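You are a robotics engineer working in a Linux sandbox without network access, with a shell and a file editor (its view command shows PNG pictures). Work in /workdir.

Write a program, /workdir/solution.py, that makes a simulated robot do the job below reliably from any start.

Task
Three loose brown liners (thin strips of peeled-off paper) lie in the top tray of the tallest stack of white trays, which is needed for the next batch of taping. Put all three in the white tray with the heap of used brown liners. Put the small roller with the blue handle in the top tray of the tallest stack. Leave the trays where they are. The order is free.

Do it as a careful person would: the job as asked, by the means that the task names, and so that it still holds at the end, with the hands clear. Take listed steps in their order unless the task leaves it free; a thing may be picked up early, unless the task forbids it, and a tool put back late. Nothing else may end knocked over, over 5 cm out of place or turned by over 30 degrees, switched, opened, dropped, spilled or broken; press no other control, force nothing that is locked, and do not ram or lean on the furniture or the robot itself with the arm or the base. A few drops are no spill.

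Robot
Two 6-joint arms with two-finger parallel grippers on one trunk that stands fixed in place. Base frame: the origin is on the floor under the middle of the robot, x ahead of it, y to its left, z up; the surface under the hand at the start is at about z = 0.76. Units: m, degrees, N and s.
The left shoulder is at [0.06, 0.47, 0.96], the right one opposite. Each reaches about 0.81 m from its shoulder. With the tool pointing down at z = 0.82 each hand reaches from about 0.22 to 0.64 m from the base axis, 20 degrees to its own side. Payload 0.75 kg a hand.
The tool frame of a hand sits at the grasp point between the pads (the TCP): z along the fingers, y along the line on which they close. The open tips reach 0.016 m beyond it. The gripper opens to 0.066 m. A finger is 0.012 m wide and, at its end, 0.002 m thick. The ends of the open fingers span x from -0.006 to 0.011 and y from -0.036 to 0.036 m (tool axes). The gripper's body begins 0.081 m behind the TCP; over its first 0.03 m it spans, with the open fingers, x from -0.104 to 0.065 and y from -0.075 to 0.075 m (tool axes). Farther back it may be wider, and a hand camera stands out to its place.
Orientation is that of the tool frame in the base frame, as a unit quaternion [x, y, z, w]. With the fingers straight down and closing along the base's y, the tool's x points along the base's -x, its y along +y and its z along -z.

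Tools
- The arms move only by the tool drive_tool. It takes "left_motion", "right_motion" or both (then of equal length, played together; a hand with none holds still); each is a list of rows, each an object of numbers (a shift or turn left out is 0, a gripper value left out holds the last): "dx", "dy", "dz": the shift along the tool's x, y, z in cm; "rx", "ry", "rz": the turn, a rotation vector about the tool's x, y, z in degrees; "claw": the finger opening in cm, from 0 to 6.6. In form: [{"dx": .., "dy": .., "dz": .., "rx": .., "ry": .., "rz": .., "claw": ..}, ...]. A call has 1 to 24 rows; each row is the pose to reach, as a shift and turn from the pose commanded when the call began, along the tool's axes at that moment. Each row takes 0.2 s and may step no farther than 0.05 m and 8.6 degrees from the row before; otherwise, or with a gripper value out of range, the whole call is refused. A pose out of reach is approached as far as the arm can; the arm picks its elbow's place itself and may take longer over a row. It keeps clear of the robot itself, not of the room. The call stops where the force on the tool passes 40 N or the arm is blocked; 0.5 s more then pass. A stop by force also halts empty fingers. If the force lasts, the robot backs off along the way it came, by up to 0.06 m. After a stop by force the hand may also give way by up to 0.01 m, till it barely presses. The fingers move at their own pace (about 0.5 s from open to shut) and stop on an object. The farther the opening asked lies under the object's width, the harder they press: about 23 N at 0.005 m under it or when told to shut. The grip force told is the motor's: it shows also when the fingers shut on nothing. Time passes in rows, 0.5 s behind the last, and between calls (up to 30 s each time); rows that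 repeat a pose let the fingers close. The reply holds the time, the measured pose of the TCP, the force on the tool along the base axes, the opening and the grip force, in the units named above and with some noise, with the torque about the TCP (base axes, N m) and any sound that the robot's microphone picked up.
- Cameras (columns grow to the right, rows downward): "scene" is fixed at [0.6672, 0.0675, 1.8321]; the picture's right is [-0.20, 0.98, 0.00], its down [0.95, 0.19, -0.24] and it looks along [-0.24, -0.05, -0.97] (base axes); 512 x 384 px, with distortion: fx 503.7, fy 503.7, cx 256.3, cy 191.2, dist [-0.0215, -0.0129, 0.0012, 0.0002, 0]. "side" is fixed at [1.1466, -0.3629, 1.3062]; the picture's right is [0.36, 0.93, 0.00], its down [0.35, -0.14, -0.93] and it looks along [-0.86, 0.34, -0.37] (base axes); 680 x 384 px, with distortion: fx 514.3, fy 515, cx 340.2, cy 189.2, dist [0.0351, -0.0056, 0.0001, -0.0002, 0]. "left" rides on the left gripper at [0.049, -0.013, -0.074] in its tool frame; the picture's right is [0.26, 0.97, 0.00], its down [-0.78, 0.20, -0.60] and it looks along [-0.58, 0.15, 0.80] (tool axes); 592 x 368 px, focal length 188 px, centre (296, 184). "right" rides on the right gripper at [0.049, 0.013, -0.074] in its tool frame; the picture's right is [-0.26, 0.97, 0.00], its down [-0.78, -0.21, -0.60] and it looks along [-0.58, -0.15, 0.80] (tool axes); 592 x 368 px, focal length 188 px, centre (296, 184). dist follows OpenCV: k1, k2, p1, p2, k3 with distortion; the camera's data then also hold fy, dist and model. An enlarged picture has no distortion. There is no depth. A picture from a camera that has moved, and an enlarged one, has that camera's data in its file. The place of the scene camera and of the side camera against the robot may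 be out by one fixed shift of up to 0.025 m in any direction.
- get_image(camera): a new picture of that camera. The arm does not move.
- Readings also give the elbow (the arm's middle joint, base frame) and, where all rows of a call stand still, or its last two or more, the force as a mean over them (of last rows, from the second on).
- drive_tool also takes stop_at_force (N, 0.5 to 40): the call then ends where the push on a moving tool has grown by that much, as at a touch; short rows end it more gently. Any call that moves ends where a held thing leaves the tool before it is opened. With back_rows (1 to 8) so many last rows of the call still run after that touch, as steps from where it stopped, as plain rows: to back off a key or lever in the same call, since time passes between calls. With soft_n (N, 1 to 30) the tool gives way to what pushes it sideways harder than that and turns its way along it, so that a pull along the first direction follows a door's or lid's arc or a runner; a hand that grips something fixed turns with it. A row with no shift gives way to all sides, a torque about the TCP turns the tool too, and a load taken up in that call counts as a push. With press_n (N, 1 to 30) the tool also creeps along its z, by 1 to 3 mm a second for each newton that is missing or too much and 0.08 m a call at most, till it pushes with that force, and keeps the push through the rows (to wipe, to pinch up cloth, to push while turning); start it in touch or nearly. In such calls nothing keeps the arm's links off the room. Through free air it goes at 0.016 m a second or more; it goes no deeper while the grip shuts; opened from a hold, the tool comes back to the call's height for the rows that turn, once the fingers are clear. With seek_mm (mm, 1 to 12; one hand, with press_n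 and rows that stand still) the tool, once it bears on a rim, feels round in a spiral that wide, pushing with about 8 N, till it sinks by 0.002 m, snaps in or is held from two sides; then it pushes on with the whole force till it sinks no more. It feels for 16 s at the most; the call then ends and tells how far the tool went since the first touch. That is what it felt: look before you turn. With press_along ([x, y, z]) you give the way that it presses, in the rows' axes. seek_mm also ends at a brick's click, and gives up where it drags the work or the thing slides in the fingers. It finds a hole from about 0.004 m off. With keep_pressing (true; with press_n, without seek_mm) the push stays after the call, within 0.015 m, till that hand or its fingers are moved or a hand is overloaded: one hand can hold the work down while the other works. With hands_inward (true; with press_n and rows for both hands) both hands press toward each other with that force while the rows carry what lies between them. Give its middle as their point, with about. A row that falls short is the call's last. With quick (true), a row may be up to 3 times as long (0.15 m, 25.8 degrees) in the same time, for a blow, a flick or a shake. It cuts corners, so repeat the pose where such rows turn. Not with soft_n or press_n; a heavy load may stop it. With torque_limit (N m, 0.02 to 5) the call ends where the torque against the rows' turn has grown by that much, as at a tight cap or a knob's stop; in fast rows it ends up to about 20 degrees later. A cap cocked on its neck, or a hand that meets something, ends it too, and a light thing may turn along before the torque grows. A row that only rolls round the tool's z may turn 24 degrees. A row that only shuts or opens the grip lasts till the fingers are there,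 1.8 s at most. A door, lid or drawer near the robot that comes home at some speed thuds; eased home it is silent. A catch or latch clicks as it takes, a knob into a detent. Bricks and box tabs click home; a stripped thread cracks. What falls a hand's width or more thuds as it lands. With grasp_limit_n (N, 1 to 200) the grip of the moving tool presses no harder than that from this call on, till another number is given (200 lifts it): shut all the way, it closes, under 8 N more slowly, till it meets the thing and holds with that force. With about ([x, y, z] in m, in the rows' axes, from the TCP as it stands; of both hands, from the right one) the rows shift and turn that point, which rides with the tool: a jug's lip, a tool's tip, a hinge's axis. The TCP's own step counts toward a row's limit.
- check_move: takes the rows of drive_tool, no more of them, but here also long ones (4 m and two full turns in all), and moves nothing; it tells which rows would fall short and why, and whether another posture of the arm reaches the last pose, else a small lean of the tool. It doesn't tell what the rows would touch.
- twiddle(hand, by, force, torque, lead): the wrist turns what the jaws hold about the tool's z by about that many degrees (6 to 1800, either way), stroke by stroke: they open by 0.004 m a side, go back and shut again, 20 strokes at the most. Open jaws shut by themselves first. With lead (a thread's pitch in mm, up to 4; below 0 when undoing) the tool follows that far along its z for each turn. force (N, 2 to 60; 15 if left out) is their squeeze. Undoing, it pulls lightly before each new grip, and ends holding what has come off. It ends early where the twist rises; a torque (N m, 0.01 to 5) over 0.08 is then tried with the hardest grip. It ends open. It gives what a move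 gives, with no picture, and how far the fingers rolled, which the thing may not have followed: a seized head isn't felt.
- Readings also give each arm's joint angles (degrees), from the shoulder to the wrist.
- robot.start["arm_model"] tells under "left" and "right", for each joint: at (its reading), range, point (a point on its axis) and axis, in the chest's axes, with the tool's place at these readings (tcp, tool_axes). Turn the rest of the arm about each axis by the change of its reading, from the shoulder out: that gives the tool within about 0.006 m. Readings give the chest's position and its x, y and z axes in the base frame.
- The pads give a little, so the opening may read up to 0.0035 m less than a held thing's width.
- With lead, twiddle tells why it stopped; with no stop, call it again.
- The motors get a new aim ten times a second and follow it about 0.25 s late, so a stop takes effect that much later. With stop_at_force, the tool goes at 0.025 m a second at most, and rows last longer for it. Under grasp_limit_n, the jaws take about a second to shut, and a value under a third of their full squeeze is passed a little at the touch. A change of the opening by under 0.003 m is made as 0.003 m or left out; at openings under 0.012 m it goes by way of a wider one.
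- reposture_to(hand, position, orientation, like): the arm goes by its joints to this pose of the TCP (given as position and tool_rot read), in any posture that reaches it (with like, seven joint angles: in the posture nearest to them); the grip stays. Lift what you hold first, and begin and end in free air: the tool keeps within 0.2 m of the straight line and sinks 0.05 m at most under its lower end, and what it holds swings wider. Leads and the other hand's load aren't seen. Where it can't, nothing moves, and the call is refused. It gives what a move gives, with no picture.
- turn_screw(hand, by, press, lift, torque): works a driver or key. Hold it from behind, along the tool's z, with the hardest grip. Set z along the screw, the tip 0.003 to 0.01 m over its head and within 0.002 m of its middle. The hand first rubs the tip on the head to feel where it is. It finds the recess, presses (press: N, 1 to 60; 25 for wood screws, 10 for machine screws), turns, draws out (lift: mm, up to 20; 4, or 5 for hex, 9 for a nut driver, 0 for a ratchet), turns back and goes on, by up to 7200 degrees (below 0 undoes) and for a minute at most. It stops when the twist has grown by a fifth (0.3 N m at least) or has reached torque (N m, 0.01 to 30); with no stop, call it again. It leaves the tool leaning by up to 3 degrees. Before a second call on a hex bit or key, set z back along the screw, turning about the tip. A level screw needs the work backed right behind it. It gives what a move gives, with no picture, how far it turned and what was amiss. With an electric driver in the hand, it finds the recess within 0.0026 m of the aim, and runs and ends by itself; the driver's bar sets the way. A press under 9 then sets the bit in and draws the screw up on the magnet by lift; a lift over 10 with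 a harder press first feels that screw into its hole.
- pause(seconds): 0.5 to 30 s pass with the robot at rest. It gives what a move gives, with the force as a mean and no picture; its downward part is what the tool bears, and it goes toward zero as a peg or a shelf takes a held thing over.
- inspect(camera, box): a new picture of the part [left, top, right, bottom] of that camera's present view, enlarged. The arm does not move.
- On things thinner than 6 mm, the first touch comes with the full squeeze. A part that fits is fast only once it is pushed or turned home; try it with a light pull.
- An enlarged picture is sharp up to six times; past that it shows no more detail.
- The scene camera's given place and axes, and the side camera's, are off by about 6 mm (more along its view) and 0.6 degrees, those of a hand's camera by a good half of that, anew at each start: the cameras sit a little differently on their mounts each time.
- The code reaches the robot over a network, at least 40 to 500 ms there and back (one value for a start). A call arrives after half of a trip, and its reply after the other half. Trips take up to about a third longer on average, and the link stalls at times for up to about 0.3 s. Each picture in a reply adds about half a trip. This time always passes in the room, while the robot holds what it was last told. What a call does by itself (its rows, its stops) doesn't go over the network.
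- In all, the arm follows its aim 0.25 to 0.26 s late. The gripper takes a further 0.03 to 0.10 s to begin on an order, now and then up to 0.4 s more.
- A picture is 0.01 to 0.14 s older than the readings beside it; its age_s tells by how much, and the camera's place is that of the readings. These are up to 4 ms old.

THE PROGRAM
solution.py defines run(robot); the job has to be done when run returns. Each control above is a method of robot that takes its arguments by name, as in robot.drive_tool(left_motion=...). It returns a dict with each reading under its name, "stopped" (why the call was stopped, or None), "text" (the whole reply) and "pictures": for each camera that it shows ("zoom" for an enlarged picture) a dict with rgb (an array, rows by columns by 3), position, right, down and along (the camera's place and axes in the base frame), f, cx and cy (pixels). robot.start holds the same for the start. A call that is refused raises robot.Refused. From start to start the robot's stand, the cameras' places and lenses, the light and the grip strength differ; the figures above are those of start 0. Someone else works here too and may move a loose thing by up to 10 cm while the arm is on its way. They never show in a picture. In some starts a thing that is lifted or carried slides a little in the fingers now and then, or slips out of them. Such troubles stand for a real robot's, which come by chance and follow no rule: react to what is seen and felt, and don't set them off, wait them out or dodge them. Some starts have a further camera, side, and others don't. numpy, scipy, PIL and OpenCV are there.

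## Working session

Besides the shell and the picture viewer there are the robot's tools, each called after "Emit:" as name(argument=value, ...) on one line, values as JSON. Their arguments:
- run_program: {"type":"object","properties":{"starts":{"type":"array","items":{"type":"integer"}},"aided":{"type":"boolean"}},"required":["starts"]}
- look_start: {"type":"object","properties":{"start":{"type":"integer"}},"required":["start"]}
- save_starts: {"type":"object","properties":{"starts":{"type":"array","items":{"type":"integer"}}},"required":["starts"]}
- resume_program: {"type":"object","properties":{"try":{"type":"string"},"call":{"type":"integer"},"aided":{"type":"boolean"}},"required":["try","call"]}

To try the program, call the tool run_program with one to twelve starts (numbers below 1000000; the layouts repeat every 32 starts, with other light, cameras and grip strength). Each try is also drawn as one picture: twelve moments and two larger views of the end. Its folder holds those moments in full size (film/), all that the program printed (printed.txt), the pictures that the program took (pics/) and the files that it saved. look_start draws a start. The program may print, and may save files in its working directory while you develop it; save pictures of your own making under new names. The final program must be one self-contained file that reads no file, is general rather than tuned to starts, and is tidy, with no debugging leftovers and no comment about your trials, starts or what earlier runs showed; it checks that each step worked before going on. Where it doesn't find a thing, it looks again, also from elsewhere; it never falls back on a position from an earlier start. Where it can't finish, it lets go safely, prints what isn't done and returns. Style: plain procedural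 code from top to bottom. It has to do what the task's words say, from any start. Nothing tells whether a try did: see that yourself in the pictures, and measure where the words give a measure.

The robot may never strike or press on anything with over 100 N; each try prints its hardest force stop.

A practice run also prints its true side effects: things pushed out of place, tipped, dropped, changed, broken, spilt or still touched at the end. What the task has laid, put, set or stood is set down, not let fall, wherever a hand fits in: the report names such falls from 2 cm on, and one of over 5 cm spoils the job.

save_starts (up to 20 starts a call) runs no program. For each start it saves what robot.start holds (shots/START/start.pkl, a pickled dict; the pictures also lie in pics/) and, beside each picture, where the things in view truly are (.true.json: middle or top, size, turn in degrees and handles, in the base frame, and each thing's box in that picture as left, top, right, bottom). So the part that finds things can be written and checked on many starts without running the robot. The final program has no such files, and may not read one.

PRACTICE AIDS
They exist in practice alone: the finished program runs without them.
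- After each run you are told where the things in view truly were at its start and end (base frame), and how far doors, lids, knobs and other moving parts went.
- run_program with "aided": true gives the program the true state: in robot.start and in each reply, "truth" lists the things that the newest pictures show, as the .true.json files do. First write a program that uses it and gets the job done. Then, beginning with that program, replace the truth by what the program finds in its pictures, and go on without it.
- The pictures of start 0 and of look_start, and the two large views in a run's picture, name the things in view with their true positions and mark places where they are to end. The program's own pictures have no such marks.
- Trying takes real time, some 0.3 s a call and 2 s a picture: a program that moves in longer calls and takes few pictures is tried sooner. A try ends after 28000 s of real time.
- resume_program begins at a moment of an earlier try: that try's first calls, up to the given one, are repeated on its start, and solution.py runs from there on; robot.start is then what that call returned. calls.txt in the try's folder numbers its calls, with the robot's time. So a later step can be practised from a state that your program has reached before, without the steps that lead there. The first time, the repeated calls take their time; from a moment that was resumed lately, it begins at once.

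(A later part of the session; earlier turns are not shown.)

```bash
cd /workdir && sed -n 1,520p dev/main.py
```

```text
"""Move the loose liners from the tallest stack of trays to the tray with the heap,
then lay the roller in the top tray of that stack.

A tray is (x, y, rim height, yaw). A hand pose is (x, y, z of the fingertips, heading, tilt):
the fingers close level and across the heading, and lean from the vertical toward it by the tilt.
"""
import cv2
import numpy as np
from scipy.optimize import minimize
from scipy.spatial import cKDTree
from scipy.spatial.transform import Rotation

UP = np.array([0.0, 0.0, 1.0])
TABLE_Z = 0.76
LINER_COUNT = 3
HEAP_AREA = 4000  # mm^2, more than any single liner covers

# The robot (m). Points of the hand are in tool axes.
SHOULDER = {"left": np.array([0.06, 0.47, 0.96]), "right": np.array([0.06, -0.47, 0.96])}
WRIST_TO_TCP = 0.2
FULL_REACH = 0.598
EASY_REACH = 0.586
FINGERTIP = np.array([0.003, 0.0, 0.016])
BODY_POINTS = np.array([(x, y, -0.081) for x in (-0.104, -0.02, 0.065) for y in (-0.075, 0, 0.075)]
                       + [(x, y, -0.15) for x in (-0.12, 0.05) for y in (-0.06, 0.06)] + [(0.06, 0, -0.07)])

# The trays (m): half sizes of the outline, of the bright ridge on the rim and of the floor.
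TRAY_HALF = np.array([0.170, 0.1275])
RIDGE_HALF = np.array([0.161, 0.119])
FLOOR_HALF = np.array([0.151, 0.109])
DIVIDER_HALF = 0.007
RIM_HEIGHT = 0.015

# The roller (m), from the middle of its handle toward its wheel.
HANDLE_RADIUS = 0.009
BALANCE_POINT = 0.023
WHEEL_POINT = 0.092
ROLLER_ENDS = (-0.042, 0.104)

# Finger openings (cm). A liner is pinched lightly, by a gap about as wide as the doubled paper.
LINER_OPENING = 4.2
LINER_PINCH = 0.25
ROLLER_OPENING = 4.6
FULL_OPENING = 6.6


# ---------------------------------------------------------------- geometry

def turn(angle):
    c, s = np.cos(np.radians(angle)), np.sin(np.radians(angle))
    return np.moveaxis(np.array([[c, -s], [s, c]]), (0, 1), (-2, -1))


def bearing(vector):
    return np.degrees(np.arctan2(vector[..., 1], vector[..., 0]))


def wrap(angle, period=360):
    return (angle + period / 2) % period - period / 2


def grid(*values):
    return np.stack(np.meshgrid(*values, indexing="ij"), -1).reshape(-1, len(values)).astype(float)


def long_axis(points):
    return np.linalg.eigh(np.cov(points.T))[1][:, 1]


def in_tray_axes(tray, xy):
    return (xy - tray[:2]) @ turn(tray[3])


def covers(tray, xy, half):
    return (abs(in_tray_axes(tray, xy)) < half).all(-1)


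def wall_clearance(tray, xy):
    """How far points lie from the nearest wall of a compartment; negative off its floor."""
    local = abs(in_tray_axes(tray, xy))
    return np.minimum((FLOOR_HALF - local).min(-1), local[..., 0] - DIVIDER_HALF)


def ground(trays, xy, margin=0.0):
    """Height of the table, tray floor or rim under points, with the rims widened by a margin."""
    height = np.full(xy.shape[:-1], TABLE_Z)
    for tray in trays:
        top = tray[2] - RIM_HEIGHT * (wall_clearance(tray, xy) > margin)
        height = np.where(covers(tray, xy, TRAY_HALF + margin), np.maximum(height, top), height)
    return height


def in_sight(trays, eye, xy, z):
    """Which points at one height aren't hidden from a camera by the top of a taller stack."""
    clear = np.ones(xy.shape[:-1], bool)
    for tray in trays:
        if tray[2] > z + 0.04:
            crossing = xy + (eye[:2] - xy) * (tray[2] - z) / (eye[2] - z)
            clear &= ~covers(tray, crossing, TRAY_HALF)
    return clear


def tool_axes(heading, tilt):
    return Rotation.from_euler("ZY", np.stack([heading, 180 - tilt], -1), degrees=True).as_matrix()


def tip_offset(axes):
    """From the TCP to the point between the fingertips, at the height of their lowest corners."""
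    return axes @ FINGERTIP - 0.008 * abs(axes[..., 2, :1]) * UP


# ---------------------------------------------------------------- pictures

def project(pic, points):
    rays = np.asarray(points, float) - pic["position"]
    depth = np.maximum(rays @ pic["along"], 1e-4)
    x, y = rays @ pic["right"] / depth, rays @ pic["down"] / depth
    k1, k2, p1, p2, k3 = pic.get("dist", np.zeros(5))
    r2 = np.minimum(x * x + y * y, 1.5)
    radial = 1 + r2 * (k1 + r2 * (k2 + r2 * k3))
    x, y = (x * radial + 2 * p1 * x * y + p2 * (r2 + 2 * x * x),
            y * radial + p1 * (r2 + 2 * y * y) + 2 * p2 * x * y)
    return np.stack([pic["cx"] + pic["f"] * x, pic["cy"] + pic.get("fy", pic["f"]) * y], -1)


def plan_view(pic, centre, half, z, cell=0.001, yaw=0.0):
    """A picture redrawn on a level plane: colours, the place of each cell and which cells are in view."""
    u, v = (np.arange(-round(h / cell), round(h / cell) + 1) * cell for h in half)
    xy = grid(u, v).reshape(len(u), len(v), 2) @ turn(yaw).T + np.asarray(centre)[:2]
    pixels = project(pic, np.dstack([xy, np.full(xy.shape[:2], z)])).astype(np.float32)
    last = np.float32(pic["rgb"].shape[1::-1]) - 1
    seen = ((pixels >= 0) & (pixels <= last)).all(-1)
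    return cv2.remap(pic["rgb"].astype(np.float32), np.clip(pixels, 0, last), None, cv2.INTER_LINEAR), xy, seen


def morph(mask, operation, size):
    disc = cv2.getStructuringElement(cv2.MORPH_ELLIPSE, (size, size))
    return cv2.morphologyEx(mask.astype(np.uint8), operation, disc) > 0


def colour_masks(rgb, seen, sample=True):
    """Sort pixels by their colour against the white of the trays. A liner's back is pale, not brown."""
    red, green, blue = np.log(cv2.GaussianBlur(rgb.astype(np.float32), (0, 0), 1.0) + 10).transpose(2, 0, 1)
    glare = blue > np.log(250)
    usable = seen & sample & ~glare
    if usable.any():
        white = usable & (blue > np.percentile(blue[usable], 90) - 0.5)
        red, green, blue = red - np.median((red - green)[white]), green, blue - np.median((blue - green)[white])
        level = np.median(green[white])
    else:
        level = np.log(250)
    warmth, light = red - blue, np.exp(green - level) * seen
    wheel = morph((warmth > 0.3) & (red - green > 0.52 * warmth) & (light > 0.2), cv2.MORPH_OPEN, 5)
    brown = (warmth > 0.28) & (light > 0.36) & ~morph(wheel, cv2.MORPH_DILATE, 13)
    pale = morph((warmth > 0.085) & (light > 0.55) & (light < 1.15) & ~glare, cv2.MORPH_OPEN, 3)
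    handle = morph((warmth < -0.2) & (blue - green > 0.11) & (light > 0.15), cv2.MORPH_OPEN, 5)
    return {"brown": brown, "paper": brown | pale, "deep brown": brown & (warmth > 0.5),
            "handle": handle, "wheel": wheel, "bare": (light > 0.5) & (light < 1.15) & (abs(warmth) < 0.06) & ~glare}


def blobs(mask, gap, least):
    """The patches of a mask, joined across narrow gaps, that have at least so many pixels."""
    count, labels = cv2.connectedComponents(morph(mask, cv2.MORPH_DILATE, gap).astype(np.uint8))
    patches = (mask & (labels == label) for label in range(1, count))
    return [patch for patch in patches if patch.sum() >= least]


def fixed_picture(job, camera, tray=None):
    """A picture of a fixed camera, enlarged on a tray if one is given, with its place corrected."""
    if tray is None:
        pic = job["robot"].get_image(camera=camera)["pictures"][camera]
    else:
        corners = grid((-1, 1), (-1, 1)) * (TRAY_HALF + 0.03) @ turn(tray[3]).T + tray[:2]
        pixels = project(job["overview"], np.c_[corners, np.full(4, tray[2])])
        pixels = np.clip(pixels, 0, job["overview"]["rgb"].shape[1::-1])
        box = [int(v) for v in np.r_[pixels.min(0), pixels.max(0)]]
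        pic = job["robot"].inspect(camera=camera, box=box)["pictures"]["zoom"]
    return dict(pic, position=pic["position"] + job["camera shift"])


def hand_picture(job, hand):
    """A picture of a hand's camera, its centre corrected by where the open fingertips show."""
    pic = job["robot"].get_image(camera=hand)["pictures"][hand]
    tcp, axes = tcp_pose(job, hand)
    half = finger_gap(job, hand) / 2
    grey = cv2.GaussianBlur(pic["rgb"].max(-1).astype(np.float32), (0, 0), 1.0)
    pixels = np.dstack(np.indices(grey.shape)[::-1])
    errors = []
    for side in (-1, 1):
        marks = np.array([(0.011, side * half, 0.016), (0.021, side * (half - 0.008), 0.016)])
        corner, outward = project(pic, tcp + marks @ axes.T)
        near = np.linalg.norm(pixels - corner, axis=-1) < 28
        dark = pixels[near & (grey < min(75, (np.percentile(grey[near], 80) + grey[near].min()) / 2))] - corner
        if len(dark):
            errors.append(dark[np.argmax(dark @ (outward - corner))])
    if half > 0.015 and len(errors) == 2 and np.linalg.norm(errors[0] - errors[1]) < 9 \
            and np.linalg.norm(errors, axis=1).max() < 23:
        job["lens shift"][hand] = np.mean(errors, 0)
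    shift = job["lens shift"][hand]
    return dict(pic, cx=pic["cx"] + shift[0], cy=pic["cy"] + shift[1])


# ---------------------------------------------------------------- finding things

def ridge_lines(pic, tray):
    """How clearly the four sides and the divider of a tray show as bright ridges, and how much is in view."""
    a, b = RIDGE_HALF
    t = np.linspace(-0.9, 0.9, 60)
    local = np.array([grid([u], b * t) for u in (-a, 0, a)] + [grid(a * t, [v]) for v in (-b, b)])
    across = np.array([[(0.005, 0)]] * 3 + [[(0, 0.005)]] * 2)
    xy = np.vstack([local - across, local, local + across]) @ turn(tray[3]).T + tray[:2]
    pixels = project(pic, np.dstack([xy, np.full(xy.shape[:2], tray[2])])).astype(np.float32)
    seen = ((pixels[5:10] > 3) & (pixels[5:10] < np.array(pic["rgb"].shape[1::-1]) - 4)).all(-1)
    before, on, after = np.split(cv2.remap(pic["rgb"][..., 2].astype(np.float32), pixels, None, cv2.INTER_CUBIC), 3)
    strength = np.clip((on - np.maximum(before, after)) / (on + 60), -0.02, 0.12) * seen
    return strength.mean(1), seen.mean(1)


def fit_tray(pic, guess):
    """Refine a tray's pose, its height following from its apparent size. None if no tray is there."""
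    simplex = np.vstack([guess, guess + np.diag([0.002, 0.002, 0.01, 0.7])])
    tray = minimize(lambda t: -ridge_lines(pic, t)[0].sum(), guess, method="Nelder-Mead",
                    options={"initial_simplex": simplex, "xatol": 1e-3, "fatol": 1e-4}).x
    strength, seen = ridge_lines(pic, tray)
    strength = strength[seen > 0.2] / seen[seen > 0.2]
    return tray if len(strength) >= 4 and seen.mean() > 0.55 and strength.min() > 0.025 and strength.mean() > 0.055 else None


def find_trays(pic):
    """The top tray of each stack in view, the tallest first."""
    cell, pad, level, eye = 0.003, 90, TABLE_Z + 0.1, pic["position"]
    centre, half = (0.45, 0.0), (0.42, 0.9)
    rgb, _, seen = plan_view(pic, centre, half, level, cell)
    du, dv = np.gradient(cv2.GaussianBlur(rgb[..., 2], (0, 0), 1.5))
    edges = (du + 1j * dv)[seen]
    main_yaw = np.degrees(np.angle(np.sum(edges ** 4 / (abs(edges) ** 2 + 1)))) / 4
    guesses = []
    for twist in np.r_[-7:8, 83:98]:
        rgb, xy, seen = plan_view(pic, centre, half if twist < 45 else half[::-1], level, cell, main_yaw + twist)
        blue, lines = rgb[..., 2], []
        for axis, length in ((0, (65, 1)), (1, (1, 91))):
            beside = np.maximum(np.roll(blue, 2, axis), np.roll(blue, -2, axis))
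            ridge = np.clip((blue - beside) / (blue + 60), -0.02, 0.08) * (seen & (blue > 70))
            lines.append(np.pad(np.sqrt(np.maximum(cv2.blur(ridge, length), 0)), pad))
        best, height = np.zeros_like(blue), np.zeros_like(blue)
        for z in np.arange(TABLE_Z - 0.04, TABLE_Z + 0.3, 0.01):
            a, b = np.minimum(np.round(RIDGE_HALF * (eye[2] - level) / (eye[2] - z) / cell), pad - 1).astype(int)
            score = (sum(lines[0][pad + k:k - pad, pad:-pad] for k in (-a, 0, a))
                     + sum(lines[1][pad:-pad, pad + k:k - pad] for k in (-b, b)))
            height[score > best] = z
            best = np.maximum(best, score)
        for i, j in np.argwhere((best == cv2.dilate(best, np.ones((41, 41)))) & (best > 0.7)):
            middle = eye[:2] + (xy[i, j] - eye[:2]) * (eye[2] - height[i, j]) / (eye[2] - level)
            guesses.append((best[i, j], np.r_[middle, height[i, j], main_yaw + twist]))
    trays = []
    for _, guess in sorted(guesses, key=lambda g: -g[0]):
        if not any(covers(tray, guess[:2], 1.9 * RIDGE_HALF) for tray in trays):
            tray = fit_tray(pic, guess)
            if tray is not None:
                trays.append(tray)
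    return sorted(trays, key=lambda tray: -tray[2])


def roller_outline(middle, heading):
    return middle + grid(ROLLER_ENDS, (-0.014, 0.014)) @ turn(heading).T


def find_roller(pic, tray):
    """The blue handle with a red wheel in line with it, lying in this tray, or None."""
    floor = tray[2] - RIM_HEIGHT
    rgb, xy, seen = plan_view(pic, tray, TRAY_HALF + 0.06, floor + HANDLE_RADIUS, yaw=tray[3])
    masks = colour_masks(rgb, seen)
    for patch in blobs(masks["handle"], 9, 400):
        points = xy[patch]
        axis = long_axis(points)
        along = (points - points.mean(0)) @ axis
        middle = points.mean(0) + axis * (along.min() + along.max()) / 2
        for way in (axis, -axis):
            wheel = np.linalg.norm(xy[masks["wheel"]] - middle - WHEEL_POINT * way, axis=1) < 0.025
            if 0.05 < np.ptp(along) < 0.11 and wheel.sum() > 40 and covers(tray, middle + BALANCE_POINT * way, TRAY_HALF):
                return {"colour": "handle", "points": points, "floor": floor, "height": HANDLE_RADIUS,
                        "middle": middle, "way": way, "outline": roller_outline(middle, bearing(way))}
    return None


def liner_from(points, floor):
    return {"colour": "paper", "points": points, "floor": floor, "height": 0.0,
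            "outline": cv2.boxPoints(cv2.minAreaRect(np.float32(points * 1000))) / 1000.0}


def find_paper(pic, tray, trays, roller):
    """Each patch of liner paper in a tray or across its rim. A point stands for a square millimetre."""
    floor = tray[2] - RIM_HEIGHT
    rgb, xy, seen = plan_view(pic, tray, TRAY_HALF + 0.03, floor + 0.002, yaw=tray[3])
    seen &= in_sight(trays, pic["position"], xy, floor)
    inside = covers(tray, xy, RIDGE_HALF)
    masks = colour_masks(rgb, seen, inside)
    paper = np.where(wall_clearance(tray, xy) > 0, masks["paper"], masks["deep brown"])
    if roller is not None:
        local = (xy - roller["outline"].mean(0)) @ turn(bearing(roller["way"]))
        paper &= (abs(local) > (0.085, 0.025)).any(-1) | masks["deep brown"]
    paper = morph(paper, cv2.MORPH_OPEN, 3)
    patches = blobs(paper | morph(paper, cv2.MORPH_CLOSE, 31) & ~masks["bare"], 7, 50)
    return [liner_from(xy[morph(patch, cv2.MORPH_CLOSE, 15)], floor) for patch in patches
            if (patch & inside & masks["brown"]).sum() > 20 or (patch & inside & paper).sum() > 200]


def find_strays(pic, trays, centre, half):
    """The liners that lie on the table, outside all trays."""
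    rgb, xy, seen = plan_view(pic, centre, half, TABLE_Z + 0.008)
    masks = colour_masks(rgb, seen)
    strays = []
    for patch in blobs(morph(masks["brown"], cv2.MORPH_OPEN, 3), 15, 80):
        middle = xy[patch].mean(0)
        if patch.sum() < 3500 and masks["deep brown"][patch].mean() > 0.3 \
                and in_sight(trays, pic["position"], middle, TABLE_Z) \
                and not any(covers(tray, middle, RIDGE_HALF) for tray in trays):
            # One that leans on the tall stack seems nearer to it than its foot is.
            local = in_tray_axes(trays[0], middle)
            overlap = TRAY_HALF + 0.022 - abs(local)
            push = turn(trays[0][3]) @ (np.sign(local) * (overlap == overlap.min()) * max(overlap.min(), 0))
            strays.append(liner_from(xy[morph(patch, cv2.MORPH_CLOSE, 21)] + push, TABLE_Z))
    return strays


def triangulate(pics, colour, centre, half):
    """Where the sight lines of several pictures to the largest patch of a colour meet, or None."""
    level, planes, offsets = TABLE_Z + 0.06, [], []
    for pic in pics:
        rgb, xy, seen = plan_view(pic, centre, half, level)
        patches = blobs(colour_masks(rgb, seen)[colour], 9, 40)
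        if not patches:
            return None
        ray = np.r_[xy[max(patches, key=np.sum)].mean(0), level] - pic["position"]
        planes.append(np.eye(3) - np.outer(ray, ray) / (ray @ ray))
        offsets.append(planes[-1] @ pic["position"])
    point = np.linalg.solve(sum(planes), sum(offsets))
    return point if np.linalg.norm(planes[0] @ point - offsets[0]) < 0.012 and abs(point[2] - level) < 0.13 else None


def survey(job, camera, stand_off):
    """Move the arms out of the view and find the trays (the tall stack first), the loose liners and the roller."""
    for hand in SHOULDER:
        park(job, hand, stand_off)
    job["camera shift"] = np.r_[np.median(job["shifts seen"], 0), np.median(job["shifts felt"] or [0])]
    job["overview"] = fixed_picture(job, camera)
    trays = find_trays(job["overview"])
    trays += [known for known in job["trays"] if not any(covers(tray, known[:2], TRAY_HALF) for tray in trays)]
    pics = [fixed_picture(job, camera, tray) for tray in trays]
    closer = [fit_tray(pic, tray) for pic, tray in zip(pics, trays)]
    trays = [tray if fit is None else fit for tray, fit in zip(trays, closer)]
    rollers = [find_roller(pic, tray) for pic, tray in zip(pics, trays)]
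    paper = [find_paper(pic, tray, trays, roller) for pic, tray, roller in zip(pics, trays, rollers)]
    sizes = [max([len(patch["points"]) for patch in patches], default=0) for patches in paper]
    if max(sizes, default=0) < HEAP_AREA:
        return False
    heap = int(np.argmax(sizes))
    if job["trays"]:
        stacks = [tray for tray in trays if covers(job["trays"][0], tray[:2], TRAY_HALF)]
    else:
        stacks = [tray for tray, size in zip(trays, sizes) if size and tray[2] > trays[heap][2] + 0.08]
    if not stacks:
        return False
    # A larger kind of tray is fitted too high, so none that seems to rival the tall stack is kept.
    job["trays"] = stacks[:1] + [tray for tray in trays if tray[2] < stacks[0][2] - 0.06]
    job["heap tray"], job["heap"], job["liners"] = trays[heap], np.zeros((0, 2)), []
    job["roller"] = next((roller for roller in rollers if roller is not None), None)
    for index, patches in enumerate(paper):
        for patch in patches:
            points = patch["points"]
            if index == heap and (len(points) >= HEAP_AREA or covers(trays[heap], points, RIDGE_HALF).mean() > 0.85):
                job["heap"] = np.vstack([job["heap"], points])
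            else:
                job["liners"].append(patch)
    return True


def match(pic, thing, floor, around, reach):
    """The shift, within reach of the given one, that lays a thing's shape on what a hand picture shows."""
    centre = thing["points"].mean(0)
    cells = np.round((thing["points"] - centre) / 0.001).astype(int)
    size, steps = abs(cells).max(), round(reach / 0.001)
    shape = np.zeros((2 * size + 1, 2 * size + 1), bool)
    shape[tuple((cells + size).T)] = True
    shape = morph(shape, cv2.MORPH_CLOSE, 3).astype(np.float32)
    rgb, _, seen = plan_view(pic, centre + around, [(size + steps) * 0.001] * 2, floor + thing["height"])
    masks = colour_masks(rgb, seen)
    evidence = cv2.GaussianBlur(np.float32(masks[thing["colour"]] - 0.4 * masks["bare"]), (0, 0), 2)
    score = cv2.matchTemplate(evidence, shape, cv2.TM_CCORR).ravel() / shape.sum()
    shifts = grid(*[np.arange(-steps, steps + 1)] * 2) * 0.001
    best = np.argmax(score - np.linalg.norm(shifts, axis=1))
    return around + shifts[best] if score[best] > 0.25 and abs(shifts[best]).max() < reach - 0.0005 else None


def left_behind(job, hand, liner, spot):
    """Whether the hand's camera shows no paper at the fingertips, and the liner on the floor near a spot."""
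    pic = hand_picture(job, hand)
    tcp, axes = tcp_pose(job, hand)
    column, row = np.round(project(pic, tcp + axes @ (0.011, 0, 0.012))).astype(int)
    view = pic["rgb"][:row + 30]
    paper = colour_masks(view, np.ones(view.shape[:2], bool))["paper"]
    if paper[row - 14:row + 22, column - 12:column + 12].sum() > 10:
        return False
    return match(pic, liner, spot[2], spot[:2] - liner["points"].mean(0), 0.05) is not None


# ---------------------------------------------------------------- choosing hand poses

def best_pose(job, hand, poses, costs, opening, shift=(0, 0)):
    """The cheapest of these poses that is in reach and keeps the hand off the trays, with its cost."""
    axes = tool_axes(poses[:, 3], poses[:, 4])
    tcp = poses[:, :3] - tip_offset(axes)
    wrist = tcp + np.r_[shift, 0] - WRIST_TO_TCP * axes[:, :, 2] - SHOULDER[hand]
    stretch, twist = np.linalg.norm(wrist, axis=1), abs(wrap(poses[:, 3] - bearing(wrist)))
    costs = costs + 0.03 * twist + 0.5 * np.maximum(twist - 110, 0)
    costs += 300 * np.maximum(stretch - 0.56, 0) + 4000 * np.maximum(stretch - EASY_REACH, 0)
    usable = np.flatnonzero((stretch < FULL_REACH - 0.003) & (np.linalg.norm(wrist[:, :2], axis=1) > 0.24) & (twist < 150))
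    usable = usable[np.argsort(costs[usable])[:60000]]
    if not len(usable):
        return None, np.inf
    poses, costs, axes, tcp = poses[usable], costs[usable], axes[usable], tcp[usable]
    body = tcp[:, None] + BODY_POINTS @ axes.transpose(0, 2, 1)
    costs[(body[..., 2] < ground(job["trays"], body[..., :2], 0.025) + 0.01).any(1)] = np.inf
    costs += 60 * (body[..., 2] < ground(job["trays"], body[..., :2], 0.045) - 0.01).any(1)
    sweep = grid((-0.006, 0.011), np.linspace(-1, 1, 5) * (opening / 200 + 0.003), [0.016])
    sweep = tcp[:, None] + sweep @ axes.transpose(0, 2, 1)
    for margin, step, penalty in ((0.0, 0.005, 60), (0.006, 0.005, 25), (0.006, 0.03, np.inf)):
        costs[ground(job["trays"], sweep[..., :2], margin).max(1) > poses[:, 2] + step] += penalty
    best = np.argmin(costs)
    return (poses[best], costs[best]) if np.isfinite(costs[best]) else (None, np.inf)


def plan_liner_grip(job, hand, liner, shift=(0, 0)):
    """A pose with a fingertip on the floor on either side of the strip, as square to it as may be.

    The more the hand leans, the worse its camera judges distance, so the farther it keeps from the near end.
    """
    points = liner["points"]
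    centre, axis = points.mean(0), long_axis(points)
    wanted = centre + axis * (0, 0.014, -0.014)[job["misses"] % 3]
    order = np.argsort((points - centre) @ axis)
    aside, skew, tilt = grid((0, -0.007, 0.007), np.arange(-180, 180, 5), np.r_[-33:0:9, 0:55:3]).T
    poses, costs = [], []
    for spot in points[order[np.linspace(0, len(order) - 1, 15).astype(int)]]:
        for _ in range(4):
            spot = points[np.linalg.norm(points - spot, axis=1) < 0.018].mean(0)
        local = points[np.linalg.norm(points - spot, axis=1) < 0.035]
        heading = bearing(long_axis(local) if len(local) > 20 else axis) + skew
        xy = spot + turn(heading)[:, :, 1] * aside[:, None]
        behind = ((spot - liner["outline"]) @ turn(heading)[:, :, 0].T).max(0)
        poses.append(np.c_[xy, np.full(len(xy), liner["floor"]), heading, tilt])
        costs.append(1.2 * abs(wrap(skew, 180)) + 0.5 * abs(tilt) + 1.5 * np.maximum(tilt - 36, 0) + 2000 * abs(aside)
                     + 300 * np.linalg.norm(spot - wanted) + 3000 * np.maximum(0.018 + 0.0003 * tilt - behind, 0))
    return best_pose(job, hand, np.vstack(poses), np.concatenate(costs), LINER_OPENING, shift)


def placings(tray, thing, grip, tilts, clutter, margin=0.045):
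    """Poses that lay a thing, held by this grip, in a tray; cheap where it is clear of walls and clutter."""
    options = grid(np.arange(-0.13, 0.131, 0.01), np.arange(-0.09, 0.091, 0.01), np.arange(-180, 180, 10))
    xy, heading = options[:, :2] @ turn(tray[3]).T + tray[:2], options[:, 2] + tray[3]
    held = (thing["outline"] - grip[:2]) @ turn(grip[3])
    held = np.vstack([held * part for part in np.linspace(0, 1, 7)])
    laid = xy[:, None] + held @ turn(heading).transpose(0, 2, 1)
    costs = 60000 * np.maximum(margin - wall_clearance(tray, laid).min(1), 0) ** 2
    if len(clutter):
        distance = cKDTree(clutter[::7]).query(laid, distance_upper_bound=0.05)[0]
        costs += 400 * np.maximum(0.04 - distance[:, 0], 0) + 400 * np.maximum(0.025 - distance.min(1), 0)
    poses = [np.c_[xy, np.full(len(xy), tray[2] - RIM_HEIGHT), heading, np.full(len(xy), tilt)] for tilt in tilts]
    return np.vstack(poses), np.tile(costs, len(tilts))


def clutter_besides(job, thing):
    others = [other for other in job["liners"] + [job["roller"]] if other is not None and other is not thing]
    return np.vstack([job["heap"]] + [other["points"] for other in others])


def plan_liner_place(job, hand, liner, grip):
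    """Where to lay a liner: in the heap's tray, or on the tall stack where the hand on that side can take it."""
    tilts, clutter = np.unique(np.r_[0, 12, 24, 36, max(grip[4], 0)]), clutter_besides(job, liner)
    if hand == heap_hand(job):
        poses, costs = placings(job["heap tray"], liner, grip, tilts, clutter)
    else:
        poses, costs = placings(job["trays"][0], liner, grip, tilts, clutter, 0.03)
        away = poses[:, :2] - SHOULDER[heap_hand(job)][:2]
        costs = 2 * costs + 600 * np.linalg.norm(away, axis=1) + 0.3 * abs(wrap(poses[:, 3] - bearing(away), 180))
    return best_pose(job, hand, poses, costs + 0.5 * abs(poses[:, 4] - grip[4]), LINER_OPENING)[0]


def plan_roller_place(job, hand, roller, grip):
    """A place on the tall stack with the tilt of the grip, so that the roller comes down level."""
    poses, costs = placings(job["trays"][0], roller, grip, [grip[4]], clutter_besides(job, roller))
    return best_pose(job, hand, poses, costs + 0.03 * abs(wrap(poses[:, 3] - grip[3])), ROLLER_OPENING)


def plan_roller_grip(job, hand, roller, shift=(0, 0)):
    """A grip across the handle near the balance point with which the tall stack can be reached too."""
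    best = (None, np.inf)
    along = np.array([BALANCE_POINT, BALANCE_POINT - 0.012, BALANCE_POINT - 0.024])
    spots = roller["middle"] + along[:, None] * roller["way"]
    for tilt, heading in grid(np.arange(0, 41, 8), bearing(roller["way"]) + np.array([0, 180])):
        poses = np.c_[spots, np.tile([roller["floor"], heading, tilt], (len(spots), 1))]
        grip, cost = best_pose(job, hand, poses, 0.5 * tilt + 1000 * (BALANCE_POINT - along), ROLLER_OPENING, shift)
        if cost < best[1]:
            cost += plan_roller_place(job, hand, roller, grip)[1]
            best = min(best, (grip, cost), key=lambda choice: choice[1])
    return best


def plan_leaning_grip(job, hand, middle, way):
    """A grip square to a handle that points any way, with the fingertips reaching a little past it."""
    along, depth, heading, tilt = grid((0, 0.012, BALANCE_POINT, 0.034), (0.003, 0.008, 0.013, 0.018),
                                       np.arange(-180, 180, 10), np.arange(0, 55, 6)).T
    axes = tool_axes(heading, tilt)
    tips = middle + along[:, None] * way + depth[:, None] * axes[:, :, 2]
    tips[:, 2] = np.maximum(tips[:, 2], TABLE_Z)
    costs = 200 * abs(axes[:, :, 1] @ way) + 100 * abs(axes[:, :, 2] @ way) + 1000 * abs(along - BALANCE_POINT) - 5000 * depth
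    return best_pose(job, hand, np.c_[tips, heading, tilt], costs, FULL_OPENING)[0]


def heap_hand(job):
```

```bash
cd /workdir && sed -n 520,890p dev/main.py
```

```text
def heap_hand(job):
    return min(SHOULDER, key=lambda hand: np.linalg.norm(SHOULDER[hand][:2] - job["heap tray"][:2]))


# ---------------------------------------------------------------- moving

def tcp_pose(job, hand):
    reading = job["reading"]
    return np.array(reading[hand + "_position"]), Rotation.from_quat(reading[hand + "_tool_rot"]).as_matrix()


def fingertips(job, hand):
    tcp, axes = tcp_pose(job, hand)
    return tcp + tip_offset(axes)


def finger_gap(job, hand):
    return job["reading"][hand + "_finger_gap"]


def safe_height(job):
    """A fingertip height that clears every stack: before any is known, that of the lower hand."""
    return job["trays"][0][2] + 0.07 if job["trays"] else min(fingertips(job, hand)[2] for hand in SHOULDER)


def drive(job, hand, rows, **options):
    """Play rows on one hand. False if the call was stopped or refused."""
    try:
        job["reading"] = job["robot"].drive_tool(**{hand + "_motion": rows}, **options)
    except job["robot"].Refused:
        return False
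    return not job["reading"]["stopped"]


def arm_path(hand, start, end, pace):
    """TCP poses from start to end that swing the wrist round the shoulder and keep it in reach."""
    wrists = [tcp - WRIST_TO_TCP * axes[:, 2] - SHOULDER[hand] for tcp, axes in (start, end)]
    first, last = (np.array([np.linalg.norm(wrist[:2]), bearing(wrist), wrist[2]]) for wrist in wrists)
    last[0] = min(last[0], np.sqrt(FULL_REACH ** 2 - last[2] ** 2))
    # Turns are taken from the untwisted hand, so that the last joint never goes round the back.
    begin, finish = (Rotation.from_matrix(tool_axes(polar[1], 0).T @ pose[1]).as_rotvec()
                     for polar, pose in ((first, start), (last, end)))
    for count in range(1, 200):
        parts = np.linspace(0, 1, count + 1)[:, None]
        radius, swing, height = (first + parts * (last - first)).T
        turns = Rotation.from_matrix(tool_axes(swing, 0 * swing)) * Rotation.from_rotvec(begin + parts * (finish - begin))
        tcps = SHOULDER[hand] + np.c_[radius[:, None] * turn(swing)[:, :, 0], height] + turns.apply(WRIST_TO_TCP * UP)
        if np.linalg.norm(np.diff(tcps, axis=0), axis=1).max() <= pace \
                and np.degrees((turns[:-1].inv() * turns[1:]).magnitude()).max() <= 200 * pace:
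            break
    return list(zip(tcps, turns.as_matrix()))


def move(job, hand, pose, claw=None, pace=0.035):
    """Move toward a pose. Joint friction alone can stop a call, so a stop is followed by a slower try."""
    axes = tool_axes(pose[3], pose[4])
    for speed in (1, 0.5, 0.3):
        path = arm_path(hand, tcp_pose(job, hand), (pose[:3] - tip_offset(axes), axes), pace * speed)
        for first in range(0, len(path) - 1, 24):
            origin, frame = path[first]
            rows = []
            for tcp, tool in path[first + 1:first + 25]:
                step = np.r_[100 * (tcp - origin) @ frame, Rotation.from_matrix(frame.T @ tool).as_rotvec(degrees=True)]
                rows.append(dict(zip(("dx", "dy", "dz", "rx", "ry", "rz"), step.tolist())))
            if claw is not None:
                rows[0]["claw"] = claw
            if not drive(job, hand, rows):
                break
        else:
            return True
    return False


def settle(job, hand, pose, level=0.012, pace=0.02):
    """Repeat a move until the soft joints have brought the fingertips there."""
    for _ in range(4):
        if not move(job, hand, pose, pace=pace):
            return False
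        error = fingertips(job, hand) - pose[:3]
        if np.linalg.norm(error[:2]) < 0.003 and abs(error[2]) < level:
            break
    return True


def drawn_back(pose, height):
    """The pose drawn back along the fingers until it is higher by so much."""
    fingers = tool_axes(pose[3], pose[4])[:, 2]
    return pose + np.r_[fingers * height / fingers[2], 0, 0]


def raised(pose, height):
    return pose + (0, 0, height, 0, 0)


def present_pose(job, hand):
    axes = tcp_pose(job, hand)[1]
    return np.r_[fingertips(job, hand), bearing(axes[:, 1]) - 90, np.degrees(np.arcsin(-axes[2, 0]))]


def travel(job, hand, pose, claw=None, pace=0.035):
    """Go up clear of the stacks, across, and down to a pose."""
    height = safe_height(job)
    above = present_pose(job, hand)
    above[2] = height
    for _ in range(3):
        if fingertips(job, hand)[2] < height - 0.02 and not move(job, hand, above, pace=pace):
            return False
    above = raised(pose, max(height - pose[2], 0))
    if not move(job, hand, above, claw, pace):
        return False
    if above[2] - pose[2] > 0.05 and np.linalg.norm(fingertips(job, hand)[:2] - pose[:2]) > 0.008:
        move(job, hand, above, pace=pace)
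    return above[2] == pose[2] or move(job, hand, pose, pace=pace)


def park(job, hand, stand_off=0):
    """Bring a hand high and to its own side, out of the scene camera's view of the trays."""
    swing = np.sign(SHOULDER[hand][1]) * (45 + 20 * stand_off)
    pose = np.r_[SHOULDER[hand][:2] + 0.27 * turn(swing)[:, 0], max(safe_height(job), TABLE_Z + 0.3), swing, 0]
    if np.linalg.norm(fingertips(job, hand) - pose[:3]) > 0.06:
        travel(job, hand, pose)


def set_fingers(job, hand, claw, **options):
    return drive(job, hand, [{"claw": claw}] * 2, **options)


def touch_down(job, hand, force):
    """Creep straight down until a light push takes the hand no lower."""
    for rows in (12, 6, 8, 8, 8):
        before = fingertips(job, hand)[2]
        drive(job, hand, [{"dz": 0}] * rows, press_n=force, press_along=(-tcp_pose(job, hand)[1][2]).tolist())
        if rows < 12 and before - fingertips(job, hand)[2] < 0.001:
            break
    return fingertips(job, hand)[2]


def ease_up(job, hand, height):
    """Rise in small steps until the fingertips have just left what they touch."""
    goal = fingertips(job, hand)[2] + height
    for _ in range(12):
        drive(job, hand, [dict(zip(("dx", "dy", "dz"), (0.4 * tcp_pose(job, hand)[1][2]).tolist()))])
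        if fingertips(job, hand)[2] >= goal:
            break


# ---------------------------------------------------------------- the steps of the job

def straddle(job, hand, thing, plan, opening):
    """Set the open fingertips on the floor on either side of a thing, guided by the hand's camera.

    plan(shift) gives the grip for the thing shifted from where it was surveyed. Returns that grip,
    or None if the thing is no longer there.
    """
    floor, shift = thing["floor"], np.zeros(2)
    if not travel(job, hand, drawn_back(raised(plan(shift), 0.03), 0.045), opening):
        return None
    shift = match(hand_picture(job, hand), thing, floor, shift, 0.05)
    for slack in (0.007, 0.011, 0.015):
        grip = None if shift is None else plan(shift)
        if grip is None or not settle(job, hand, drawn_back(np.r_[grip[:2] + shift, floor + 0.02, grip[3:]], 0.015)):
            return None
        shift = match(hand_picture(job, hand), thing, floor, shift, 0.03)
        if shift is None or not settle(job, hand, np.r_[grip[:2] + shift, floor + 0.026, grip[3:]], level=0.02):
            return None
        floor = touch_down(job, hand, 4 if job["misses"] else 2)
        shift = match(hand_picture(job, hand), thing, floor, shift, 0.035)
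        if shift is None or abs(floor - thing["floor"]) > 0.045:
            return None
        along, across = abs((fingertips(job, hand)[:2] - grip[:2] - shift) @ turn(grip[3]))
        if along < slack and across < 0.006:
            if thing["floor"] > job["trays"][0][2] - 0.03 and np.linalg.norm(shift) < 0.035:
                job["shifts seen"].append(job["camera shift"][:2] + shift)
                job["shifts felt"].append(job["camera shift"][2] + floor - thing["floor"])
            return grip
        move(job, hand, raised(present_pose(job, hand), 0.045))
    return None


def lay_down(job, hand, pose, force):
    """Lower the hand onto a pose, or where it is if it can't get there, until it or what it holds touches."""
    arrived = settle(job, hand, raised(pose, 0.028))
    return touch_down(job, hand, force) < pose[2] + 0.025 and arrived


def carry(job, hand, pose, force):
    """Take what the hand holds over the stacks and set it down at a pose. True if the hand got there."""
    if travel(job, hand, raised(pose, 0.065), pace=0.025):
        return lay_down(job, hand, pose, force)
    touch_down(job, hand, force)
    return False


def release(job, hand, opening):
    """Open the fingers just off the floor, so that they don't drag the tray, and rise."""
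    ease_up(job, hand, 0.002)
    set_fingers(job, hand, opening)
    move(job, hand, raised(present_pose(job, hand), 0.06), pace=0.015)


def fetch_liner(job):
    """Take the easiest loose liner to the heap's tray, or nearer to the hand that can."""
    relay_cost = max(90 - 25 * job["misses"], 15) if job["relays"] < LINER_COUNT else 300
    choices = [(plan_liner_grip(job, hand, liner)[1] + relay_cost * (hand != heap_hand(job)), hand, liner)
               for liner in job["liners"] for hand in SHOULDER]
    cost, hand, liner = min(choices, key=lambda choice: choice[0])
    if not np.isfinite(cost):
        return
    grip = straddle(job, hand, liner, lambda shift: plan_liner_grip(job, hand, liner, shift)[0], LINER_OPENING)
    place = None if grip is None else plan_liner_place(job, hand, liner, grip)
    job["misses"] += 1
    if place is None:
        return
    spot = present_pose(job, hand)
    set_fingers(job, hand, LINER_PINCH)
    if finger_gap(job, hand) < 0.009:
        # Rising to one side keeps a liner that stays behind out of line with the fingertips.
        across = turn(spot[3])[:, 1]
        across *= 0.035 * np.sign(across @ (SHOULDER[hand][:2] - spot[:2]))
        move(job, hand, drawn_back(spot, 0.075) + np.r_[across, 0, 0, 0], pace=0.015)
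        if left_behind(job, hand, liner, spot):
            lay_down(job, hand, spot, 2)
        elif carry(job, hand, place, 2) and hand != heap_hand(job):
            job["relays"], job["misses"] = job["relays"] + 1, 0
    release(job, hand, LINER_OPENING)


def look_beside_stack(job, hand, distance):
    """Two hand pictures of the table at some distance to this hand's side of the tall stack, and their middle."""
    stack, side = job["trays"][0], np.sign(SHOULDER[hand][1])
    yaw, pics = wrap(stack[3], 90), []
    for ahead in (-0.14, -0.05):
        xy = stack[:2] + turn(yaw) @ (ahead, side * distance)
        travel(job, hand, np.r_[xy, safe_height(job), yaw - 80 * side, 0], FULL_OPENING)
        pics.append(hand_picture(job, hand))
    return pics, stack[:2] + turn(yaw) @ (0, side * distance)


def search_liners(job):
    """Look for liners on the table: from above, then with the hands' cameras into the gaps beside the tall stack."""
    strays = find_strays(job["overview"], job["trays"], job["trays"][0], (0.22, 0.45))
    for hand in sorted(SHOULDER, key=lambda hand: hand != heap_hand(job)):
        if not strays:
            pics, centre = look_beside_stack(job, hand, 0.17)
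            strays = max((find_strays(pic, job["trays"], centre, (0.22, 0.12)) for pic in pics), key=len)
    return strays


def search_roller(job):
    """Look for the roller with the hands' cameras. Gives the hand, the middle of the handle and the way to the wheel."""
    for hand in sorted(SHOULDER, key=lambda hand: hand == heap_hand(job)):
        for distance in (0.16, 0.23, 0.3, 0.37):
            pics, centre = look_beside_stack(job, hand, distance)
            handle, wheel = (triangulate(pics, colour, centre, (0.24, 0.16)) for colour in ("handle", "wheel"))
            if handle is not None and wheel is not None and abs(np.linalg.norm(wheel - handle) - WHEEL_POINT) < 0.04:
                return hand, handle, (wheel - handle) / np.linalg.norm(wheel - handle)
    return None


def holds_roller(job, hand):
    return 0.005 < finger_gap(job, hand) < 0.035


def deliver_roller(job, hand, place):
    """Shut the fingers on the roller and set it down at a place. True if it stayed in them till then."""
    set_fingers(job, hand, 0.0)
    carried = holds_roller(job, hand)
    if carried:
        here = present_pose(job, hand)
        move(job, hand, np.r_[here[:2], safe_height(job), here[3:]], pace=0.022)
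        if abs(here[4] - place[4]) > 10:
            move(job, hand, np.r_[here[:2], safe_height(job), here[3], place[4]], pace=0.022)
        carried = holds_roller(job, hand) and carry(job, hand, place, 4) and holds_roller(job, hand)
    set_fingers(job, hand, ROLLER_OPENING)
    move(job, hand, drawn_back(present_pose(job, hand), 0.07), pace=0.015)
    return carried


def fetch_roller(job):
    """Take the roller by its handle from a tray's floor to the tall stack. True if it was set down there."""
    roller = job["roller"]
    cost, hand = min((plan_roller_grip(job, hand, roller)[1], hand) for hand in SHOULDER)
    job["misses"] += 1
    if not np.isfinite(cost):
        return False
    grip = straddle(job, hand, roller, lambda shift: plan_roller_grip(job, hand, roller, shift)[0], ROLLER_OPENING)
    place = None if grip is None else plan_roller_place(job, hand, roller, grip)[0]
    if place is None:
        return False
    job["misses"] = 0
    return deliver_roller(job, hand, place)


def fetch_leaning_roller(job):
    """The same for a roller that doesn't lie on a tray's floor. It swings level in the fingers as it is set down."""
    found = search_roller(job)
    if found is None:
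        return False
    hand, middle, way = found
    grip = plan_leaning_grip(job, hand, middle, way)
    if grip is None:
        return False
    wheel_heading = grip[3] + 180 * (tool_axes(grip[3], grip[4])[:, 0] @ way > 0)
    roller = {"outline": roller_outline(grip[:2] - BALANCE_POINT * turn(wheel_heading)[:, 0], wheel_heading)}
    place = plan_roller_place(job, hand, roller, np.r_[grip[:4], 0])[0]
    before = drawn_back(grip, 0.05 * np.cos(np.radians(grip[4])))
    if place is None or not (travel(job, hand, before, FULL_OPENING) and settle(job, hand, before, level=0.005)):
        return False
    settle(job, hand, grip, level=0.008, pace=0.008)
    return deliver_roller(job, hand, place)


def roller_in_place(job):
    stack, roller = job["trays"][0], job["roller"]
    return roller is not None and roller["floor"] > stack[2] - 0.03 and covers(stack, roller["outline"], FLOOR_HALF + 0.005).all()


def look_round(job):
    """Survey the bench; failing that, again with the arms farther aside, and with the side camera if there is one."""
    if any(survey(job, "scene", stand_off) for stand_off in range(3)):
        return True
    return "side" in job["robot"].start["pictures"] and survey(job, "side", 2)


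def clear_liners(job):
    """Bring the loose liners to the heap's tray one by one. Returns how many were seen to arrive."""
    arrived = 0
    for _ in range(5 * LINER_COUNT):
        if not job["liners"] and arrived < LINER_COUNT:
            job["liners"] = search_liners(job)
        if not job["liners"] or job["misses"] > 6:
            break
        before = cKDTree(in_tray_axes(job["heap tray"], job["heap"]))
        fetch_liner(job)
        if not look_round(job):
            break
        if (before.query(in_tray_axes(job["heap tray"], job["heap"]))[0] > 0.006).sum() > 40:
            arrived, job["misses"] = arrived + 1, 0
    return arrived


def stow_roller(job):
    """Bring the roller to the tall stack, again if it slips on the way, until it is seen to lie there."""
    job["misses"] = 0
    for _ in range(6):
        on_a_floor = job["roller"] is not None and job["misses"] < 3
        set_down = fetch_roller(job) if on_a_floor else fetch_leaning_roller(job)
        if not look_round(job) or set_down and roller_in_place(job):
            break


def run(robot):
    job = {"robot": robot, "reading": robot.start, "trays": [], "misses": 0, "relays": 0,
           "shifts seen": [np.zeros(2)], "shifts felt": [], "lens shift": {hand: np.zeros(2) for hand in SHOULDER}}
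    if not look_round(job):
        print("Not done: the tallest stack and the tray with the heap can't both be seen.")
        return
    arrived = clear_liners(job)
    left_over = len(job["liners"])
    stow_roller(job)
    if left_over or job["liners"]:
        print(f"Not done: {left_over or len(job['liners'])} liner(s) still lie outside the tray with the heap.")
    elif arrived < LINER_COUNT:
        print(f"Not confirmed: no loose liner is in view, but only {arrived} were seen to arrive.")
    if not roller_in_place(job):
        print("Not done: the roller isn't in the top tray of the tallest stack.")
```

```bash
cd /workdir && cat dev/ed.py dev/sh2.py dev/lg.py dev/crop.py; ls runs; nproc
```

```text
s=open('/workdir/dev/main.py').read()
def rep(a,b):
    global s
    assert s.count(a)==1,(s.count(a),a); s=s.replace(a,b)
def func(name,new):
    global s
    i=s.index('def '+name+'('); j=s.index('\n\n\n',i) if '\n\n\n' in s[i:] else len(s)-1
    s=s[:i]+new.strip('\n')+s[j:]
def save(): open('/workdir/dev/main.py','w').write(s)
import sys,re
# one line per attempt
for d in sys.argv[1:]:
    print('==',d, open(d+'/printed.txt').read()[-600:]); cur=''
    for l in open(d+'/out.txt'):
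        l=' '.join(l.split()); i=l.split(' ')[0]; name=l.split(' ')[1] if ' ' in l else ''; res=l.split('-> ')[-1]
        nums=lambda t:[float(x) for x in re.findall(r'-?\d+\.?\d*',t)]
        if name in('survey','search_table'):
            cur+=f"{i} {name[:3]} n{l.count('<paper')} "+('' if res.startswith(('True','None')) else 'FAIL ')+('' if '<handle' in l else 'noroller ')
        elif name=='match': cur+='NOMATCH ' if res=='None' else (f"shift{nums(res)} " if max(map(abs,nums(res)))>0.022 else '')
        elif name=='touch_down': cur+=f"td{nums(res)[0]:.3f} "
        elif name=='straddle':
            g=nums(res); cur+=f"{i} {l.split(' ')[3][0]} "+(f"({g[0]:.2f},{g[1]:.2f} h{g[3]:.0f} t{g[4]:.0f}) " if g else 'None ')
        elif name=='set_fingers' and not re.search(r'\w 4\.\d+\)',l): g=nums(l.split('gap')[1]); cur+=f"gap{g[0]*1000:.1f}/{g[1]:.0f}N "
        elif name=='left_behind': cur+=f'{i}LEFT ' if res[0]=='T' else ''
        elif name.startswith('search_'): cur+=f'{i} {name} {res} '
        elif name=='STOP': cur+=f"STOP@{i}:"+('left ' if 'left the tool' in l else l[20:110]+' ')
        elif name=='SOUND': cur+=l[len(i)+7:]+' '
        elif name.startswith('fetch'): print(cur+'=> '+res[0]); cur=''
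    print(cur)
import sys,pickle,cv2,numpy as np
L=pickle.load(open(sys.argv[1]+'/log.pkl','rb'))
cols=int(sys.argv[2]); sc=float(sys.argv[3]); sel=sys.argv[4:]
ims=[]
for i,(n,kw,r) in enumerate(L):
    if str(i) in sel or kw.get('tag') in sel:
        for c,p in r['pictures'].items():
            im=cv2.resize(np.ascontiguousarray(p['rgb'][...,::-1]),None,fx=sc,fy=sc,interpolation=cv2.INTER_AREA); cv2.putText(im,f"{i} {kw.get('tag')}",(3,12),0,0.45,(0,255,255),1); ims.append(im)
h=max(i.shape[0] for i in ims); w=max(i.shape[1] for i in ims)
M=np.zeros(((len(ims)+cols-1)//cols*h,cols*w,3),np.uint8)
for k,i in enumerate(ims): M[k//cols*h:k//cols*h+i.shape[0],k%cols*w:k%cols*w+i.shape[1]]=i
cv2.imwrite('view/a.png',M)
import sys,pickle,cv2,numpy as np
# crop.py cols run:idx,idx ... : fingertip crops
cols=int(sys.argv[1]); ims=[]
for a in sys.argv[2:]:
    d,ids=a.split(':'); L=pickle.load(open('runs/'+d+'/log.pkl','rb'))
    for i in ids.split(','):
        p=list(L[int(i)][2]['pictures'].values())[0]; im=np.ascontiguousarray(p['rgb'][...,::-1]); f=p['f']/188
        cx,cy=int(p['cx']),int(p['cy']); im=im[max(0,cy-int(140*f)):cy+int(50*f),cx-int(95*f):cx+int(95*f)]
        im=cv2.resize(im,(250,250),interpolation=cv2.INTER_CUBIC); cv2.putText(im,f"{d} {i}",(3,12),0,0.45,(0,0,255),1); ims.append(im)
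M=np.zeros(((len(ims)+cols-1)//cols*250,cols*250,3),np.uint8)
for k,i in enumerate(ims): M[k//cols*250:k//cols*250+250,k%cols*250:k%cols*250+250]=i
cv2.imwrite('view/a.png',M)
003_start0
004_start0
004_start12
004_start6
004_start9
005_start9
006_start9
007_start9
008_start0
008_start10
008_start2
008_start9
009_start0
009_start12
009_start13
010_start10
010_start15
010_start5
010_start6
010_start9
011_start1
011_start11
011_start3
011_start7
012_start11
013_start1
014_start11
015_start1
016_start11
017_start3
018_start7
2
```

```bash
cd /workdir && ls runs/018_start7 runs/018_start7/film; python dev/sh2.py runs/018_start7 runs/017_start3 runs/016_start11 | cut -c1-330
```

```text
runs/018_start7:
calls.txt
film
film.png
log.pkl
out.txt
pics
printed.txt
solution.py

runs/018_start7/film:
00_0s.png
01_44s.png
02_83s.png
03_118s.png
04_170s.png
05_233s.png
06_342s.png
07_445s.png
08_544s.png
09_605s.png
10_691s.png
11_736s.png
== runs/018_start7 Not done: 1 liner(s) still lie outside the tray with the heap.

4 sur n2 td0.917 15 l (0.49,0.01 h-41 t27) gap2.9/0N NOMATCH td0.759 => N
39 sur n2 td0.916 51 l (0.48,0.04 h-73 t24) STOP@52:left gap2.3/3N td0.760 => N
74 sur n1 td0.913 85 l (0.35,-0.08 h-98 t30) gap2.3/1N td0.760 => N
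107 sur n0 107 search_liners (<paper [0.26 0.126] z0.760 n669>) td0.794 121 l (0.25,0.12 h146 t-33) gap2.3/0N shift[-0.057, -0.021] 124LEFT td0.795 => N
144 sur n0 144 search_liners (<paper [0.26 0.126] z0.760 n673>) td0.795 159 l (0.25,0.12 h151 t-33) gap2.5/0N shift[-0.055, -0.021] 162LEFT td0.798 => N
181 sur n0 181 search_liners (<paper [0.26 0.126] z0.760 n681>) td0.795 195 l (0.26,0.13 h151 t-33) gap3.2/0N shift[-0.053, -0.021] 198LEFT td0.797 => N
219 sur n0 219 search_liners (<paper [0.26 0.126] z0.760 n679>) td0.794 234 l (0.25,0.12 h151 t-33) gap2.1/0N shift[-0.054, -0.022] 237LEFT td0.797 => N
258 sur n0 258 search_liners (<paper [0.26 0.126] z0.760 n671>) td0.794 273 l (0.25,0.13 h151 t-33) gap2.3/0N shift[-0.055, -0.017] 276LEFT td0.797 => N
296 sur n0 296 search_liners (<paper [0.26 0.126] z0.760 n671>) td0.795 312 l (0.26,0.13 h151 t-33) gap2.9/0N shift[-0.053, -0.02] 315LEFT td0.796 => N
335 sur n0 335 search_liners (<paper [0.26 0.126] z0.760 n673>) td0.795 350 l (0.26,0.13 h151 t-33) gap1.9/0N shift[-0.054, -0.018] 353LEFT td0.797 => N
373 sur n0 373 search_liners (<paper [0.26 0.126] z0.760 n668>) td0.801 382 r (0.36,-0.33 h92 t0) gap15.3/31N td0.916 => T
398 sur n0 
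== runs/017_start3 Not done: the roller isn't in the top tray of the tallest stack.

5 sur n2 noroller td0.923 17 l (0.34,-0.05 h-104 t21) STOP@18:left gap2.4/2N td0.763 => N
41 sur n2 noroller td0.920 52 l (0.49,0.04 h-47 t21) gap2.4/3N td0.767 => N
77 sur n1 noroller td0.917 90 l (0.35,-0.04 h-166 t-24) STOP@91:left gap3.2/0N td0.764 => N
115 sur n0 noroller 119 search_liners (<paper [0.389 0.173] z0.760 n331>) td0.763 shift[0.005, -0.024] shift[0.003, -0.025] td0.763 shift[0.005, -0.023] 142 l (0.39,0.17 h89 t-24) gap2.8/0N td0.764 => N
168 sur n0 noroller 172 search_roller (right [ 0.245 -0.139 0.753] [ 0.986 -0.147 0.077]) gap0.0/26N => F
192 sur n0 noroller 196 search_roller (right [ 0.254 -0.149 0.779] [ 0.99 -0.141 0.019]) gap0.0/25N => F
216 sur n0 noroller 220 search_roller (right [ 0.253 -0.147 0.777] [ 0.99 -0.14 0.012]) gap0.0/26N => F
240 sur n0 noroller 244 search_roller (right [ 0.253 -0.147 0.776] [ 0.988 -0.146 0.043]) gap0.0/26N => F
264 sur n0 noroller 268 search_roller (right [ 0.252 -0.146 0.771] [ 0.99 -0.139 0. ]) gap0.0/25N => F
288 sur n0 noroller 292 search_roller (right [ 0.254 -0.147 0.779] [ 0.989 -0.144 0.033]) gap0.0/26N => F
312 sur n0 noroller 
== runs/016_start11 Not done: the tallest stack and the tray with the heap can't both be seen.

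4 sur n0 FAIL noroller 10 sur n0 FAIL noroller 16 sur n0 FAIL noroller 
```

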